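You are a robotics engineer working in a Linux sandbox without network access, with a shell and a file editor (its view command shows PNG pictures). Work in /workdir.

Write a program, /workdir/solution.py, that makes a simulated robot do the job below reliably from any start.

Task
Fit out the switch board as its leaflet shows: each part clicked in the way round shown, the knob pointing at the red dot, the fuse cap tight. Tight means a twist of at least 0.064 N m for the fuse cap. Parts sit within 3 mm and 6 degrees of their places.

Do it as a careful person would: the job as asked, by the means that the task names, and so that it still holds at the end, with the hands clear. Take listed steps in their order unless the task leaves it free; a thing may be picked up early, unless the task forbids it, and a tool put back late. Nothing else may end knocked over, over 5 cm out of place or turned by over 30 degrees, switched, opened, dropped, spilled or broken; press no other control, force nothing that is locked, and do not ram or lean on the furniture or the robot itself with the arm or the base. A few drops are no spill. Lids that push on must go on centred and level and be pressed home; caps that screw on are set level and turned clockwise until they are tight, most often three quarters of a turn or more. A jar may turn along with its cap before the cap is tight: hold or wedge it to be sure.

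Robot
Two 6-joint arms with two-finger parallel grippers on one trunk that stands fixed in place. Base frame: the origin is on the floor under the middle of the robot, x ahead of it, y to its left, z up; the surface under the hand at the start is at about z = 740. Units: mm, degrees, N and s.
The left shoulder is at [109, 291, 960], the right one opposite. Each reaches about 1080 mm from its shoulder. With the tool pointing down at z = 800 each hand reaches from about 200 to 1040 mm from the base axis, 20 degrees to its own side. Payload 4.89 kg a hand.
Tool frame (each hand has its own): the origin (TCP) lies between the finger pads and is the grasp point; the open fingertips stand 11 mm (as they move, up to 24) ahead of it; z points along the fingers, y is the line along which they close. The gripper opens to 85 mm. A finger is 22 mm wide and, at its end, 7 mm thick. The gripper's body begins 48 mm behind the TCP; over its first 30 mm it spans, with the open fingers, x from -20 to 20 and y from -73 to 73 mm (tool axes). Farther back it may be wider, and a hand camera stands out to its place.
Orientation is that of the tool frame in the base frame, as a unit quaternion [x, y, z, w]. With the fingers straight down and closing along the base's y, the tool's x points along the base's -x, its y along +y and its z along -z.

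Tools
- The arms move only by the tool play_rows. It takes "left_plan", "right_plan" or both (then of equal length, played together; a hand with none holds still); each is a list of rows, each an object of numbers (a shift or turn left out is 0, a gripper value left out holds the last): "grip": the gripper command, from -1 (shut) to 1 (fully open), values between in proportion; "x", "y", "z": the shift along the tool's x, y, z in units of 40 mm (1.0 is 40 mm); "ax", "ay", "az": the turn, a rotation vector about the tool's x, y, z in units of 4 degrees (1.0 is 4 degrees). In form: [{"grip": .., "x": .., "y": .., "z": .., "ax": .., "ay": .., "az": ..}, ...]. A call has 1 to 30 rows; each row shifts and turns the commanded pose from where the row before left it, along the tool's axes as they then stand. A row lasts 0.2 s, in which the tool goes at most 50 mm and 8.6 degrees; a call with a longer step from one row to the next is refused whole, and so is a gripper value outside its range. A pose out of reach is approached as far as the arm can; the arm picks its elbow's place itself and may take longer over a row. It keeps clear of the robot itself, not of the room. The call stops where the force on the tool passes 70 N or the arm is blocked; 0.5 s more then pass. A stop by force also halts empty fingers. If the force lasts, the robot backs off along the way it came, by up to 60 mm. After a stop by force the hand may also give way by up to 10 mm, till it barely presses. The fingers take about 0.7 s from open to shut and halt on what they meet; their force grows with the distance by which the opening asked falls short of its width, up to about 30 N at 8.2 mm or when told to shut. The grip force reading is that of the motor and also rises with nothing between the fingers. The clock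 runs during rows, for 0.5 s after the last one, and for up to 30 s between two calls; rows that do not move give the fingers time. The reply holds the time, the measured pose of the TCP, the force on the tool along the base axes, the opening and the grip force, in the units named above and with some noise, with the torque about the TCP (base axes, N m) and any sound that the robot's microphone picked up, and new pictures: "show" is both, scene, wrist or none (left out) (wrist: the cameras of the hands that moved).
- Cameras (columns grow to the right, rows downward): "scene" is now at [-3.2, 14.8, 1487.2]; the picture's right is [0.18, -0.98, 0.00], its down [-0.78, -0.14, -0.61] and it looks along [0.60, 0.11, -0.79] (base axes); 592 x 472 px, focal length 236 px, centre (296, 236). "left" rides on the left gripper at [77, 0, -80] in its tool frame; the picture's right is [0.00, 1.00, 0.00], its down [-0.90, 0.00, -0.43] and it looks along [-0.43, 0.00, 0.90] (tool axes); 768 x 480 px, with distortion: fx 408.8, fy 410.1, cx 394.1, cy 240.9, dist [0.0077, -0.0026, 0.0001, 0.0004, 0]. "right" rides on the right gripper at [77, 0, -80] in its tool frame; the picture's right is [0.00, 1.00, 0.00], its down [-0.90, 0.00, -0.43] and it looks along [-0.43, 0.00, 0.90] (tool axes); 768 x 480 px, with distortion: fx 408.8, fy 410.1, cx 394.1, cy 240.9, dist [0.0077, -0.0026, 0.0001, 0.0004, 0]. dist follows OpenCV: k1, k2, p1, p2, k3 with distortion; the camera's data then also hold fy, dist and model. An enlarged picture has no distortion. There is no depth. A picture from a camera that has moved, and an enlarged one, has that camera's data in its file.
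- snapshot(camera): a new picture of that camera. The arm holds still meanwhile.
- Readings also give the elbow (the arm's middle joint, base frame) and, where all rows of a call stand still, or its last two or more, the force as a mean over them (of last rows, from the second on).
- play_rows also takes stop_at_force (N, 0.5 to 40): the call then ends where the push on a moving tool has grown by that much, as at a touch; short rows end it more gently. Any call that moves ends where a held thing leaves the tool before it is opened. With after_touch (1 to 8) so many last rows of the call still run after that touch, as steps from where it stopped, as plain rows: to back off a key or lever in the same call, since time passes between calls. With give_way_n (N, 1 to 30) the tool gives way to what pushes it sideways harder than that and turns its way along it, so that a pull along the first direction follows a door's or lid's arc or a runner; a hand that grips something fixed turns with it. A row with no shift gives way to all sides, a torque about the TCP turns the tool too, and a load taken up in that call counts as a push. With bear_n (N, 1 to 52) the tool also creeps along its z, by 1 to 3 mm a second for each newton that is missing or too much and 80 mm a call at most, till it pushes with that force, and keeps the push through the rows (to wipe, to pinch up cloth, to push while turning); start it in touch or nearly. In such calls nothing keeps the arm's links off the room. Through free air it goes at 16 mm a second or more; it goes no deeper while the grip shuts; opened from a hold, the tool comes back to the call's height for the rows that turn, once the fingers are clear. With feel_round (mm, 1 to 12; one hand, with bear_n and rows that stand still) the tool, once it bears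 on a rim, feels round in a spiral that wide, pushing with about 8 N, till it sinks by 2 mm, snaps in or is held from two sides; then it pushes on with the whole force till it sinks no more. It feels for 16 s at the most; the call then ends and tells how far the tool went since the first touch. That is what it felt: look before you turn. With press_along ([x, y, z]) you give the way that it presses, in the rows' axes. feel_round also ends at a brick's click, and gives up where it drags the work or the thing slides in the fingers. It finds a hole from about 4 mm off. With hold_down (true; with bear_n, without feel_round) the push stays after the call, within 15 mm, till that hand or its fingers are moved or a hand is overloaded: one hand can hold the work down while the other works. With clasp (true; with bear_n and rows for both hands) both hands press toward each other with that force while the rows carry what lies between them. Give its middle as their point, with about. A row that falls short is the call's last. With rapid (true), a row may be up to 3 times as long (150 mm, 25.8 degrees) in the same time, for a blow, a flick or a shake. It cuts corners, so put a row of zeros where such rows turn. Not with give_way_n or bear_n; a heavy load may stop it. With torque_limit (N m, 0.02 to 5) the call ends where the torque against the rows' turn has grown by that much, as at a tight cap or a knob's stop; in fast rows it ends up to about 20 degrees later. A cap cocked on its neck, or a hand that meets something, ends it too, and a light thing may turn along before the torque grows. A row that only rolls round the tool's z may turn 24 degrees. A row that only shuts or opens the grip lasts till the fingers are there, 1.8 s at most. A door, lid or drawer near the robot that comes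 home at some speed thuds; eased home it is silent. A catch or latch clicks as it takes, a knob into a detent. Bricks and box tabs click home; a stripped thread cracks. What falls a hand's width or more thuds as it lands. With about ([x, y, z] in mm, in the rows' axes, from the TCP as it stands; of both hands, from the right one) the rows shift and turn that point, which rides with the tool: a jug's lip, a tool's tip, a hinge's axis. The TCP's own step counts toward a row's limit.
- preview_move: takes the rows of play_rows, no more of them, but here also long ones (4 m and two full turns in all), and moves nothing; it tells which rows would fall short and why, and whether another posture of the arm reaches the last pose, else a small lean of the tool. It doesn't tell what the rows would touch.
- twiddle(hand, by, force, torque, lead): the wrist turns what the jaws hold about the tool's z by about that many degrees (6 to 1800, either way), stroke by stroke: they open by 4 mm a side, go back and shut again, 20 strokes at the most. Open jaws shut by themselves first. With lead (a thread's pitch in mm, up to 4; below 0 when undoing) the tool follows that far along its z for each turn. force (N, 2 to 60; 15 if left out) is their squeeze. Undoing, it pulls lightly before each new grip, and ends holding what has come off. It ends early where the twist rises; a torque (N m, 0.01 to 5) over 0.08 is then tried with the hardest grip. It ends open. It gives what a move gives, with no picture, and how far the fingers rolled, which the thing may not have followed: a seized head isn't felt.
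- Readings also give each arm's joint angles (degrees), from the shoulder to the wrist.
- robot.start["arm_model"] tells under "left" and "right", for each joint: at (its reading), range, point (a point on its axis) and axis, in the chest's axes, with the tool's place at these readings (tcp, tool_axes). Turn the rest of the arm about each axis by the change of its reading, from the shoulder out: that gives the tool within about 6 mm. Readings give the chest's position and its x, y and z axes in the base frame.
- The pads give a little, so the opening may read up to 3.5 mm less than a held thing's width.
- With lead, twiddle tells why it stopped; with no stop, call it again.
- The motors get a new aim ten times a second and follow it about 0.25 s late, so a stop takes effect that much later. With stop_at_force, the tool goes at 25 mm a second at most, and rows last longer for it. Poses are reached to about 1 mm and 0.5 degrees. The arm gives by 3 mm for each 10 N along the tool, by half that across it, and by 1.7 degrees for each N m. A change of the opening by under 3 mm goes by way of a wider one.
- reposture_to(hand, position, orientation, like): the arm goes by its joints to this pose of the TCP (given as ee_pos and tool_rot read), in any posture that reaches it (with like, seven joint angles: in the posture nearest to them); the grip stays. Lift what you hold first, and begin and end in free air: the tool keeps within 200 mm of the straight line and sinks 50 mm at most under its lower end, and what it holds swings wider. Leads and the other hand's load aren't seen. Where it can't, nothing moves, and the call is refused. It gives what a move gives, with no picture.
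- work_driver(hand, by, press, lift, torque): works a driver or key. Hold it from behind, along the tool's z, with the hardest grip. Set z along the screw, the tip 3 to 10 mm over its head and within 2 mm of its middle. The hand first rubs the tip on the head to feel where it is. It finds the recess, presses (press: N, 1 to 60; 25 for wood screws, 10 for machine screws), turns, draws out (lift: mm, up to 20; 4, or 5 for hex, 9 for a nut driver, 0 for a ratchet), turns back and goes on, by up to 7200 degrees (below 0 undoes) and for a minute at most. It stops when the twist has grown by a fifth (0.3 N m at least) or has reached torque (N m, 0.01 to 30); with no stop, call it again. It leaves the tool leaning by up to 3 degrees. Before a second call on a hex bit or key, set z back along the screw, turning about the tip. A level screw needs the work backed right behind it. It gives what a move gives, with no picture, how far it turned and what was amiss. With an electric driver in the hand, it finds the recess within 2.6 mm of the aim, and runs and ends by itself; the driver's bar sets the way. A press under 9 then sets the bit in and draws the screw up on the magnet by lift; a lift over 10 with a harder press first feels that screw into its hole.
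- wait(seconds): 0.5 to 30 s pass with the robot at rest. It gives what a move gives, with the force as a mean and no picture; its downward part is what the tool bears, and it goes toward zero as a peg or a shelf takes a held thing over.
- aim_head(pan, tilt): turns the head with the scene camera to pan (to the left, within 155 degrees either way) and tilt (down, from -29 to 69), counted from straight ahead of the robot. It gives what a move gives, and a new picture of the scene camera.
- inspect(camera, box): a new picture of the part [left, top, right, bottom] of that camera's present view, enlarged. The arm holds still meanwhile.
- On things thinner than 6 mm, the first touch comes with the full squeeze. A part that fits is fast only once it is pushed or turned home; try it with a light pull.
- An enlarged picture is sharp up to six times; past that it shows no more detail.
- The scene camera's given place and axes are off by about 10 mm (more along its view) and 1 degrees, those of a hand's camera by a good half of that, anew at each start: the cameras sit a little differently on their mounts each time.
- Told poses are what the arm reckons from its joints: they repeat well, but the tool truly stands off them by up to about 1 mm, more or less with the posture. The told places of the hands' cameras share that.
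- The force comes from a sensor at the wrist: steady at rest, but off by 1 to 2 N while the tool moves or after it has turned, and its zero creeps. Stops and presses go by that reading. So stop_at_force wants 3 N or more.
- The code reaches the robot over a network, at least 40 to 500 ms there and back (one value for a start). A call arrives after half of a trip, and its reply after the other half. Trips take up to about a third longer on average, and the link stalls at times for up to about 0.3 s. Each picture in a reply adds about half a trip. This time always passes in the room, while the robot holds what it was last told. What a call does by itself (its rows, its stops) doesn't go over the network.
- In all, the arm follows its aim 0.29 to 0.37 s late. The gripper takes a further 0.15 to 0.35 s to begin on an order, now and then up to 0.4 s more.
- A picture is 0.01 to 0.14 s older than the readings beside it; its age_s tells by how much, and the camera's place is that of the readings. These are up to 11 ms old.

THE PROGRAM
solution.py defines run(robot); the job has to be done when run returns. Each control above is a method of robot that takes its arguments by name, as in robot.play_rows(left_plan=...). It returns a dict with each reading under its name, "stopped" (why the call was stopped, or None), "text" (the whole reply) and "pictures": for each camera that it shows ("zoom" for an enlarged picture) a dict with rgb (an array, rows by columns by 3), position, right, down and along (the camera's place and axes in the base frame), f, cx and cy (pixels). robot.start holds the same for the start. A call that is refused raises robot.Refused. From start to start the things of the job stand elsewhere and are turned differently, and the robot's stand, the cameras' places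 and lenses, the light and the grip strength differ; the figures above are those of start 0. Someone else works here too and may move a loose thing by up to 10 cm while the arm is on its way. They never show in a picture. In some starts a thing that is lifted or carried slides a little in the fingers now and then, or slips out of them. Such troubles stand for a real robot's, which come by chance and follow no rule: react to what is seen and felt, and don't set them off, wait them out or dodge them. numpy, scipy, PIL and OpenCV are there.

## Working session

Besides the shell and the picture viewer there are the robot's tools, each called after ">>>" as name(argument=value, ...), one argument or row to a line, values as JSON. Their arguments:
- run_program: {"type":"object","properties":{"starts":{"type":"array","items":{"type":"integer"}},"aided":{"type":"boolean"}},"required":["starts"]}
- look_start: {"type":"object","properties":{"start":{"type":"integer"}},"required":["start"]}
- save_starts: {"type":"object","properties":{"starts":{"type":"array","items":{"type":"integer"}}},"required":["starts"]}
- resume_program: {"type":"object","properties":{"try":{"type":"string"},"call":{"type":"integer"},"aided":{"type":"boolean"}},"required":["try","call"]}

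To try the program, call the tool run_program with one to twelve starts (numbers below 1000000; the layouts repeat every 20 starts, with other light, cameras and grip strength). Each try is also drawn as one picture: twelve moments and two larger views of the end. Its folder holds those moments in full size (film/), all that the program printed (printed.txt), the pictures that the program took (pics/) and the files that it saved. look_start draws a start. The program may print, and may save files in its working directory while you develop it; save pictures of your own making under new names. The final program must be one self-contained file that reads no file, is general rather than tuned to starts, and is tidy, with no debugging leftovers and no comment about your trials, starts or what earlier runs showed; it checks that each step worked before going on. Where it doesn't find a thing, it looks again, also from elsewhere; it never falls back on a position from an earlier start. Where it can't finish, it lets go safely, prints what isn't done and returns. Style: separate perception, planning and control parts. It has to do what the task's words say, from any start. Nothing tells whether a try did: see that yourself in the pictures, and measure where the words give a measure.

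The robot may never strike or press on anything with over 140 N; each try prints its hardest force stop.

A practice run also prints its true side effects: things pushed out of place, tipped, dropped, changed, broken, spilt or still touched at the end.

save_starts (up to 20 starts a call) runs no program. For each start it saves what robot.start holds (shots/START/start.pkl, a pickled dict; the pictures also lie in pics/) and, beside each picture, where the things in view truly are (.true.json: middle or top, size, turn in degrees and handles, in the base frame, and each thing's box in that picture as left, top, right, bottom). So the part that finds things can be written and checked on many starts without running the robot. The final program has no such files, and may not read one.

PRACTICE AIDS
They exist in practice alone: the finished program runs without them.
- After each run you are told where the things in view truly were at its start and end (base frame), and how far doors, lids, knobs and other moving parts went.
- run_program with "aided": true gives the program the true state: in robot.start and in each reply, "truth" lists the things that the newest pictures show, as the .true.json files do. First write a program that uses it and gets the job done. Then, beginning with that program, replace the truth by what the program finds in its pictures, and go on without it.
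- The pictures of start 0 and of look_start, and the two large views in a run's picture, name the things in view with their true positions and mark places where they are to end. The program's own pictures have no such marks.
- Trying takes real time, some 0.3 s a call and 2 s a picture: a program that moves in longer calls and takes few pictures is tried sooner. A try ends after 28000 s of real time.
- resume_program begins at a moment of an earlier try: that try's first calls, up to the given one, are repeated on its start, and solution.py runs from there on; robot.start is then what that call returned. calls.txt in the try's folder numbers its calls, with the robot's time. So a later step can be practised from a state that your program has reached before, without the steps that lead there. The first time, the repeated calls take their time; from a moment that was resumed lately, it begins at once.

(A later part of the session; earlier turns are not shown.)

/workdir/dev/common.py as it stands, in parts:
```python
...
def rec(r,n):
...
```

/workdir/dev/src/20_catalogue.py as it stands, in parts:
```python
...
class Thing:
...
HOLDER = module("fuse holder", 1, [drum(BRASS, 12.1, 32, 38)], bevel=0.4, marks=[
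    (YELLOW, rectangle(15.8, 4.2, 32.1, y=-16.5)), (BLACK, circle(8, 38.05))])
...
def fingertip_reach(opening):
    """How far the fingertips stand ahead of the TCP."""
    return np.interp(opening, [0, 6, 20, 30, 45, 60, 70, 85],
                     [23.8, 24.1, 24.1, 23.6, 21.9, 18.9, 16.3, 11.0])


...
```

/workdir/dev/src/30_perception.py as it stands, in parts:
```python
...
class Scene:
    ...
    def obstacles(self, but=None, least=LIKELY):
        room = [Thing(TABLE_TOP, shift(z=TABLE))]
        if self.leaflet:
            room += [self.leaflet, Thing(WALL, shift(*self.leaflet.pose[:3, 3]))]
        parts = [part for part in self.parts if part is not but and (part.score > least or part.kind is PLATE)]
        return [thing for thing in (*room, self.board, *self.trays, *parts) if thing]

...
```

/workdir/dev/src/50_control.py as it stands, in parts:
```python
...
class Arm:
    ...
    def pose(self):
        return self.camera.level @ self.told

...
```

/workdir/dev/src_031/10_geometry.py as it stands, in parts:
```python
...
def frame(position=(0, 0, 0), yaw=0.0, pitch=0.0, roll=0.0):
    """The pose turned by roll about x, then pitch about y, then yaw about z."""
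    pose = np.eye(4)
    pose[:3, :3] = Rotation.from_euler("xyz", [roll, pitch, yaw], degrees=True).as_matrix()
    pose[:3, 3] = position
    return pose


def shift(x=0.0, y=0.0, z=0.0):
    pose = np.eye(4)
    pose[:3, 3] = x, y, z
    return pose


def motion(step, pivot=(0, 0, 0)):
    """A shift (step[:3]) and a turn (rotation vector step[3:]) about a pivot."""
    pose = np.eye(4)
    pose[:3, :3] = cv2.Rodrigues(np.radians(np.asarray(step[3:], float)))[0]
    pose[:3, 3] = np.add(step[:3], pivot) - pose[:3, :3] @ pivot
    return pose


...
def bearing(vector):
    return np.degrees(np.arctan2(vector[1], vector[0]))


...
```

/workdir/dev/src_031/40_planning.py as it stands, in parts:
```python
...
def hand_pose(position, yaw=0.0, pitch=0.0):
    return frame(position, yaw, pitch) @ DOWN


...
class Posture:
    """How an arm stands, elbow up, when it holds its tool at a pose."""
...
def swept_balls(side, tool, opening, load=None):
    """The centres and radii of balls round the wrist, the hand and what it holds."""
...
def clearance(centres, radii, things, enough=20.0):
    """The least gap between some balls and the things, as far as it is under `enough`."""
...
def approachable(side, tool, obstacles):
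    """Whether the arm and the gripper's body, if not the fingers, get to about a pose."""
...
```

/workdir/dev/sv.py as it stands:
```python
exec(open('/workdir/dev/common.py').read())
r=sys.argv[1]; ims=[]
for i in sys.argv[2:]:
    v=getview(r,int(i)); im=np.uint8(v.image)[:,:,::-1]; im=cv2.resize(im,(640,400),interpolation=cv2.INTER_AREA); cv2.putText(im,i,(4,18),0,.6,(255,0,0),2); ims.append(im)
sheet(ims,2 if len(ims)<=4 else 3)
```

```bash
cd /workdir && cat > dev/t45.py <<'E'
exec(open('/workdir/dev/common.py').read())
sc=rec('033_start68',27)[0]; part=Thing(HOLDER,frame((994.6,267.7,740),174.2))
print(sc.leaflet.pose[:3,3],bearing(sc.leaflet.pose[:3,0]))
obs=sc.obstacles()
for yaw,w in ((90,22),(270,22),(0,45),(180,45)):
  for pitch in range(-60,61,15):
    row=[]
    for slant in (-12,-8,-4,0,4,8,12):
        p=part.pose@hand_pose((0,-12 if w==22 else 0,27),yaw,pitch)@shift(z=-fingertip_reach(w))@motion((0,0,0,slant,0,0),(0,0,22))@shift(z=11)
        P=Posture(1,p); c=clearance(*swept_balls(1,p,w+8),obs)
        row.append(f'{P.spare:4.0f}/{c:3.0f}{"*" if approachable(1,p,obs) else " "}')
    print(yaw,f'{pitch:4d}',*row,round(P.roll))
E
python3 dev/t45.py; python3 dev/sv.py 033_start68 41 42 43; grep -h "grasp (" runs/0[23][89]*/log.txt runs/033*/log.txt | awk '{w=$(NF-3); sub(/\)/,"",w); d=$NF-w; if (d>0.6||d<-0.8) print}' | cut -c1-150
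```

```text
[990.82   9.98 740.42] -89.7702465526689
90  -60   15/-13    -5/-12   -26/-11   -48/-11   -70/-11   -91/-27  -113/-44  -134
90  -45   25/  8*    7/  9   -12/ 11   -32/ 12   -52/ -6   -73/-23   -93/-40  -120
90  -30   30/  8*   13/ 10    -5/ 11   -24/ 12   -43/ -0   -63/-18   -83/-35  -110
90  -15   32/ 10*   15/ 11*   -3/ 12   -21/ 14   -40/  6   -59/-12   -78/-29  -102
90    0   30/ -5*   14/ -5    -4/ -6   -22/ -7   -41/ -7   -59/ -9   -78/-22  -95
90   15   25/-22     8/-24    -9/-28   -27/-29   -45/-38   -64/-53   -83/-61  -88
90   30   16/-43    -0/-42   -17/-45   -35/-47   -53/-53   -72/-59   -91/-56  -81
90   45    4/-43   -11/-50   -28/-57   -46/-65   -64/-66   -84/-71  -103/-66  -72
90   60   -9/-55   -24/-61   -41/-68   -59/-75   -80/-83  -100/-86  -122/-83  -59
270  -60 -122/-83  -100/-86   -80/-83   -59/-75   -41/-67   -24/-60    -9/-52  85
270  -45 -103/-75   -84/-75   -64/-74   -46/-75   -28/-72   -11/-66     4/-59  86
270  -30  -91/-68   -72/-67   -53/-72   -35/-65   -17/-58    -0/-51    16/-44  86
270  -15  -83/-61   -64/-55   -45/-61   -27/-53    -9/-46     8/-39    25/-33  85
270    0  -78/-37   -59/-38   -41/-37   -22/-36    -4/-35    14/-31    30/-24  84
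270   15  -78/-29   -59/-12   -40/-13   -21/-12    -3/-13    15/-12    32/-12  83
270   30  -83/-35   -63/-18   -43/ -0   -24/ 12    -5/ 11    13/ 10    30/  8* 81
270   45  -93/-40   -73/-23   -52/ -6   -32/ 12   -12/ 11     7/  9    25/  8* 78
270   60 -113/-44   -91/-27   -70/-10   -48/  8   -26/ 11    -5/ 11    15/ 10  72
0  -60 -286/-187  -288/-188  -290/-188  -291/-187  -291/-184  -291/-181  -290/-177  179
0  -45 -227/-148  -229/-149  -230/-148  -231/-147  -232/-144  -232/-141  -231/-137  179
0  -30 -161/-97  -162/-97  -163/-96  -164/-95  -165/-92  -165/-90  -165/-87  179
0  -15  -90/-38   -91/-37   -92/-36   -93/-35   -94/-42   -95/-50   -95/-51  179
0    0  -21/-12   -21/-11   -22/-13   -23/-19   -24/-25   -25/-30   -27/-35  178
0   15   43/ -8    43/-15    43/-15    42/-17    40/-22    38/-28    35/-33  178
0   30   94/ -6    95/-12    95/-19    94/-25    92/-24    89/-26    85/-30  179
0   45  126/ -4   127/-10   127/-17   126/-21   124/-24   120/-27   115/-25  179
0   60  133/-13   135/-16   135/-24   134/-32   131/-37   127/-38   122/-37  179
180  -60  122/-37   127/-38   131/-37   134/-32   135/-24   135/-25   133/-27  -5
180  -45  115/-25   120/-27   124/-24   126/-21   127/-17   127/-10   126/ -4* -7
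180  -30   85/-30    89/-26    92/-24    94/-25    95/-19    95/-12    94/ -6  -8
180  -15   35/-33    38/-28    40/-22    42/-17    43/-15    43/-15    43/ -8  -8
180    0  -27/-35   -25/-30   -24/-25   -23/-19   -22/-13   -21/ -7   -21/ -1  -8
180   15  -95/-51   -95/-50   -94/-42   -93/-34   -92/-36   -91/-37   -90/-38  -7
180   30 -165/-87  -165/-90  -165/-92  -164/-95  -163/-96  -162/-97  -161/-97  -6
180   45 -231/-137  -232/-141  -232/-144  -231/-147  -230/-148  -229/-149  -227/-148  -5
180   60 -290/-177  -291/-181  -291/-184  -291/-187  -290/-188  -288/-188  -286/-187  -3
```

View /workdir/dev/m.png

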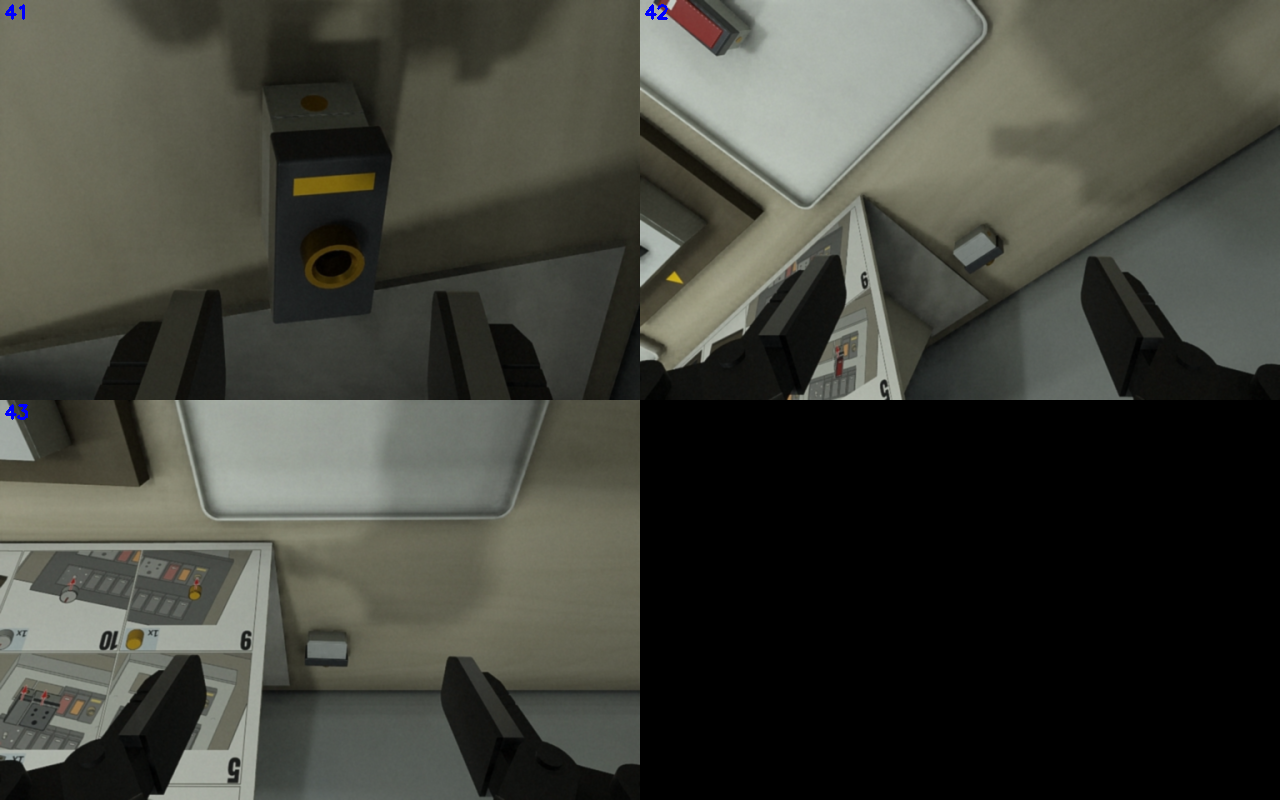

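```bash
cd /workdir && wc -l dev/src/* && cat dev/src/40_planning.py
```

```text
   228 dev/src/10_geometry.py
   221 dev/src/20_catalogue.py
   772 dev/src/30_perception.py
   270 dev/src/40_planning.py
   172 dev/src/50_control.py
   456 dev/src/60_job.py
  2119 total
# =============================================================================
# Planning
# =============================================================================

LEFT, RIGHT = 1, -1
DOWN = frame(pitch=180)
EYE = np.array([77.0, 0.0, -80.0])          # the hand camera, in the tool frame
GAZE = unit(np.array([-0.55, 0.0, 0.835]))  # the middle of what it sees past the fingers
TRAVEL_HEIGHT = TABLE + 102                 # clear of everything but the leaflet
HOVER = 45.0                                # how far back from a grasp the hand takes its last look
RELEASE = 7.0                               # how much the fingers open to let go


def hand_pose(position, yaw=0.0, pitch=0.0):
    return frame(position, yaw, pitch) @ DOWN


def looking_at(point, yaw=0.0, pitch=0.0, distance=0.0):
    """The tool's pose that has a point in the middle of the view."""
    return hand_pose(point, yaw, pitch) @ shift(*(-EYE - distance * GAZE))


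def rest_pose(side):
    return hand_pose((380, side * 640, TABLE + 260), side * 30)


def survey_poses(side, turn):
    """Poses from which a hand sees its half of the table; they differ from turn to turn."""
    across, yaw = ((0, 0), (60, 25), (-60, -25))[turn % 3]
    return [looking_at((x, side * 280 + y + across, TABLE + 410), yaw, pitch)
            for x, y, pitch in ((610, 160, 17), (760, 110, 0), (720, 0, 17), (500, -20, 17), (390, 90, 17))]


class Posture:
    """How an arm stands, elbow up, when it holds its tool at a pose."""

    def __init__(self, side, tool):
        shoulder, wrist = np.array([60, side * 420, 960]), carry(tool, (0, 0, -242))
        span = np.linalg.norm((wrist - shoulder)[:2])
        self.heading = bearing(wrist - shoulder) + side * np.degrees(np.arcsin(min(1, 133.9 / span)))
        ahead = np.array([np.cos(np.radians(self.heading)), np.sin(np.radians(self.heading)), 0])
        across = np.cross(UP, ahead)
        link = unit(np.cross(tool[:3, 2], across))
        inner = wrist - 100 * link
        self.roll = bearing([-link @ tool[:3, 0], -link @ tool[:3, 1]])
        self.joints = np.array([wrist, inner, inner + side * 65 * across, inner + side * 130 * across])
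        # How far it is from being stretched out, folded up, at the trunk or at the other arm.
        self.spare = min(817 - np.linalg.norm(inner + side * 133.9 * across - shoulder),
                         (inner - shoulder) @ ahead - 140, self.joints[:, 0].min() - 180,
                         10 * (side * self.heading + 58))
        self.cramped = tool[2, 2] > -0.6 and 55 < self.roll < 135     # the camera at the forearm

    @property
    def easy(self):
        return self.spare > 10 and abs(self.roll) < 168 and not self.cramped


@functools.lru_cache(maxsize=None)
def hand_hull(opening):
    """Balls (x, y, z, radius) that cover the fingers, the gripper and its camera."""
    balls = [(80, y, -100, 25) for y in (-10, 10)] + [(-42, 0, z, 25) for z in (-98, -115)]
    balls += [(0, 0, z, 45) for z in (-115, -150, -185)] + [(0, y, -72, 27) for y in range(-50, 51, 25)]
    for solid, spacing in zip(finger_solids(opening), itertools.cycle((3.5, 4, 9, 12))):
        back, front = solid.rings
        ring = np.vstack([front, *(along_edge(a, b, spacing) for a, b in zip(front, np.roll(front, 1, 0)))])
        for z in np.arange(front[0, 2], back[0, 2], -1.5 * spacing):
            balls += [(x, y, z, 0) for x, y, _ in ring]
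    return np.array(balls, float)


def swept_balls(side, tool, opening, load=None):
    """The centres and radii of balls round the wrist, the hand and what it holds."""
    balls = hand_hull(round(opening))
    if load:
        balls = np.vstack([balls, np.pad(carry(load.pose, load.kind.shape.points[::8]), ((0, 0), (0, 1)))])
    joints = Posture(side, tool).joints
    return np.vstack([carry(tool, balls[:, :3]), joints]), np.r_[balls[:, 3], np.full(len(joints), 65)]


def clearance(centres, radii, things, enough=20.0):
    """The least gap between some balls and the things, as far as it is under `enough`."""
    least = enough
    for thing in things:
        near = np.linalg.norm(centres - thing.middle, axis=1) < thing.kind.shape.radius + radii + least
        if near.any():
            least = min(least, (thing.distance(centres[near]) - radii[near]).min())
    return least


def raised(side, tool, opening, load=None, extra=0.0):
    """A pose lifted until the hand and its load are at the height of travel."""
    centres, radii = swept_balls(side, tool, opening, load)
    return shift(z=max(0, TRAVEL_HEIGHT + extra - (centres[:, 2] - radii).min())) @ tool


def straight_way(side, start, goal, stride):
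    """Poses, a row apart, on a straight line; the tool rolls the way that its joint allows."""
    ends = []
    for pose in (start, goal):
        lean = unit(np.cross(-UP, pose[:3, 2])) * angle_between(-UP, pose[:3, 2])
        posture = Posture(side, pose)
        about = posture.heading + posture.roll
        yaw = bearing(-(motion(np.r_[0, 0, 0, -lean]) @ pose)[:3, 0])
        ends.append(np.r_[pose[:3, 3], lean, about + wrap(yaw - about)])
    change = ends[1] - ends[0]
    count = int(max(np.linalg.norm(change[:3]) / stride, (np.linalg.norm(change[3:6]) + abs(change[6])) / 8)) + 1
    return [motion(x[:6]) @ frame(yaw=x[6]) @ DOWN for x in np.linspace(*ends, count + 1)[1:]]


def plan_route(side, start, goal, opening, load, obstacles):
    """Poses that lead up, across and down to a goal, round the leaflet; None if there is no way."""
    for extra, back in sorted(itertools.product((0, 50, 120, 200), (0, 120, 240)), key=sum):
        stops = [raised(side, pose, opening, load, extra) for pose in (start, goal)]
        if back:
            limit = max(stop[0, 3] for stop in stops) - back
            stops[1:1] = [shift(x=min(0, limit - stop[0, 3])) @ stop for stop in stops]
        across = [pose for a, b in zip(stops, stops[1:]) for pose in straight_way(side, a, b, 45)]
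        gaps = [clearance(*swept_balls(side, pose, opening, load), obstacles) for pose in (stops[0], *across)]
        if min(gaps) >= min(12, gaps[0], gaps[-1]) - 1 and all(Posture(side, pose).spare > -5 for pose in across):
            up, down = (straight_way(side, a, b, 35) if apart(a, b)[0] > 0 else []
                        for a, b in ((start, stops[0]), (stops[-1], goal)))
            return up + across + down
    return None


def viewpoints(side, point, distance, obstacles):
    """Up to three poses, well apart, from which a hand sees a point."""
    poses = []
    heading = Posture(side, hand_pose(point)).heading / 2
    for yaw, pitch in ((-70, 20), (0, -12), (70, 20)):
        options = [looking_at(point, heading + yaw * share, pitch - lean, distance)
                   for lean in (0, 12, 24) for share in (1, 0.6)]
        poses += [pose for pose in options if Posture(side, pose).easy
                  and clearance(*swept_balls(side, pose, 85), obstacles, 30) >= 30][:1]
    return poses


@functools.lru_cache(maxsize=None)
def grasps(kind):
    """The sides from which a thing can be held: their grips, and the tool's poses in its frame."""
    ways = [(grip, hand_pose(grip.point, yaw, pitch) @ shift(z=-fingertip_reach(grip.width)))
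            for grip in kind.grips for yaw in grip.yaws for pitch in range(-180, 180, 15)]
    return [grip for grip, _ in ways], np.array([hold for _, hold in ways])


def grip_offsets(grip):
    """The (cost, shift of the tool, room between the fingers) of a grip's variants, best first."""
    return sorted(((0.35 * (grip.depths[0] - depth + abs(aside)) + price, shift(aside, 0, depth), room)
                   for depth in grip.depths for aside in (0, 4, -4, 8, -8)
                   for room, price in ((12, 0), (6, 0.7))), key=lambda offset: offset[0])


def leaning_cost(ups):
    """The cost of a tool's lean, from where "up" lies in its own axes."""
    tilt = np.degrees(np.arccos(np.clip(-ups[..., 2], -1, 1)))
    return np.where(tilt < 65, tilt / 15 + (tilt / 30) ** 2 + 8 * np.abs(ups[..., 1]), np.inf)


def rolling_cost(a, b):
    return abs(a.roll - b.roll) / 250 + max(0, abs(b.roll) - 130) / 60


def approachable(side, tool, obstacles):
    """Whether the arm and the gripper's body, if not the fingers, get to about a pose."""
    hover = tool @ shift(z=-HOVER)
    if not all(Posture(side, pose).easy for pose in (tool, hover, shift(z=50) @ hover)):
        return False
    centres, radii = swept_balls(side, tool, 0)
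    return clearance(centres[radii > 0], radii[radii > 0], obstacles, 1) > -5


def crowding_cost(side, tool, openings, obstacles):
    """The cost of working at a pose with the fingers between two openings; infinite if it can't be."""
    balls = [swept_balls(side, tool, openings[0]), swept_balls(side, tool, openings[1]),
             swept_balls(side, tool @ shift(z=-HOVER), openings[1])]
    centres, radii = map(np.concatenate, zip(*balls))
    if clearance(centres, radii, obstacles, 1) < 0.6:
        return np.inf
    return 0.8 * (4 - clearance(centres + 2.5 * UP, radii, obstacles, 4))


@dataclass
class Transfer:
    """How a hand takes a thing, and where it will stand when the thing is at its goal."""
    thing: Thing
    side: int
    width: float
    opening: float
    hold: np.ndarray        # the tool's pose in the frame of the thing, once the fingers are shut
    pick: np.ndarray
    place: np.ndarray


def plan_placing(side, tool, hold, width, goals, obstacles, bound=np.inf):
    """The cost and the tool's pose for the easiest of some goals of a held thing."""
    places = goals @ hold
    costs = leaning_cost(places[:, 2, :3]) + np.linalg.norm(places[:, :3, 0] - tool[:3, 0], axis=1) / 50
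    distances = np.linalg.norm(places[:, :3, 3] - tool[:3, 3], axis=1)
    costs += (distances - distances.min(initial=np.inf)) / 500
    easiest, start = (np.inf, None), Posture(side, tool)
    for i in np.argsort(costs)[:min(150, (costs < bound).sum())]:
        cost = costs[i] + rolling_cost(start, Posture(side, places[i]))
        if cost < bound - 0.2 and approachable(side, places[i], obstacles):
            cost += crowding_cost(side, places[i], (width, width + RELEASE), obstacles)
            if cost < bound:
                easiest, bound = (cost, places[i]), cost
    return easiest


def plan_transfer(thing, goals, hands, obstacles, bound=25.0):
    """The easiest way for a hand, of {side: pose}, to bring a thing to one of the goals; or None.

    Where it must, the hand comes aslant, and the thing squares itself as the fingers shut.
    """
    grips, holds = grasps(thing.kind)
    placing = leaning_cost(np.unique(goals[:, 2, :3].round(2), axis=0) @ holds[:, :3, :3]).min(1, initial=np.inf)
    ways = {side: np.linalg.norm(pose[:3, 3] - thing.middle) / 500 - side * thing.middle[1] / 400
            for side, pose in hands.items()}
    options = []
    for slant, side in itertools.product((0, 12, -12), hands):
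        picks = thing.pose @ holds @ motion((0, 0, 0, slant, 0, 0), (0, 0, 22))
        costs = (leaning_cost(picks[:, 2, :3]) + [grip.cost for grip in grips] + abs(slant) / 4
                 + ways[side] - min(ways.values()))
        start = Posture(side, hands[side])
        options += [(costs[i] + rolling_cost(start, Posture(side, picks[i])), side, i, picks[i])
                    for i in np.flatnonzero(costs + placing < bound)]
    easiest, effort = None, 2500
    for base, side, i, pick in sorted(options, key=lambda option: option[0] + placing[option[2]]):
        if base + placing[i] > bound - 0.2 or effort < 0:
            break
        width = grips[i].width
        for price, offset, room in grip_offsets(grips[i]) if approachable(side, pick, obstacles) else ():
            if base + price + placing[i] > bound - 0.2:
                break
            cost = base + price + crowding_cost(side, pick @ offset, (width, width + room), obstacles)
            effort -= 10 if easiest else 1
            if cost + placing[i] < bound:
                effort -= 10
                rest, place = plan_placing(side, pick, holds[i] @ offset, width, goals, obstacles, bound - cost)
                if place is not None:
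                    bound = cost + rest
                    easiest = Transfer(thing, side, width, width + room, holds[i] @ offset, pick @ offset, place)
    return easiest


def seats(step, board, height):
    """The poses, all alike, of a step's part at a height above its seat."""
    return np.array([board.pose @ step.seat @ frame((0, 0, height), turn) for turn in step.kind.turns])


def resting_places(kind, scene, pitch=0.0):
    """Poses on roomy places of the bare table: upright, or lying so that a hand can stand it up."""
    spots, things = [], [thing for thing in scene.obstacles() if thing.kind is not TABLE_TOP]
    points = np.array([point for point in scene.bare if point[0] > scene.area[0][0] + 70
                       and any(Posture(side, hand_pose(point + 100 * UP)).spare > 60 for side in (LEFT, RIGHT))])
    room = np.min([thing.distance(points + 8 * UP) for thing in things], axis=0)
    merit = np.minimum(room - kind.shape.radius, 60) - np.abs(points[:, 1]) / 10
    for i in np.argsort(-merit):
        if room[i] > kind.shape.radius + 10 and all(np.linalg.norm(points[i] - spot) > 50 for spot in spots):
            spots.append(points[i])

    def rightable(spot, yaw):
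        return any(approachable(side, hand_pose(spot + 25 * UP, yaw + turn, lean), things)
                   for side in (LEFT, RIGHT) for turn, lean in ((0, 45), (180, -45)))

    spins = kind.grips[0].yaws if pitch else (0,)
    rest = resting(kind.shape, pitch)
    return np.reshape([frame(spot, yaw) @ rest @ frame(yaw=spin)
                       for spot, yaw in itertools.product(spots[:10], range(0, 360, 30))
                       if not pitch or rightable(spot, yaw) for spin in spins], (-1, 4, 4))
```

```bash
cd /workdir && cat dev/t45.py; cat dev/build.sh
```

```text
exec(open('/workdir/dev/common.py').read())
sc=rec('033_start68',27)[0]; part=Thing(HOLDER,frame((994.6,267.7,740),174.2))
print(sc.leaflet.pose[:3,3],bearing(sc.leaflet.pose[:3,0]))
obs=sc.obstacles()
for yaw,w in ((90,22),(270,22),(0,45),(180,45)):
  for pitch in range(-60,61,15):
    row=[]
    for slant in (-12,-8,-4,0,4,8,12):
        p=part.pose@hand_pose((0,-12 if w==22 else 0,27),yaw,pitch)@shift(z=-fingertip_reach(w))@motion((0,0,0,slant,0,0),(0,0,22))@shift(z=11)
        P=Posture(1,p); c=clearance(*swept_balls(1,p,w+8),obs)
        row.append(f'{P.spare:4.0f}/{c:3.0f}{"*" if approachable(1,p,obs) else " "}')
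    print(yaw,f'{pitch:4d}',*row,round(P.roll))
#!/bin/bash
# build.sh [extra files...]  : joins dev/src into solution.py
cd /workdir
python3 - "$@" <<'P'
import glob,sys
s='\n\n'.join(open(f).read() for f in sorted(glob.glob('dev/src/*.py')))
for f in sys.argv[1:]: s+=open(f).read()
compile(s,'solution.py','exec'); open('solution.py','w').write(s); print(len(s.splitlines()),'lines')
P
```

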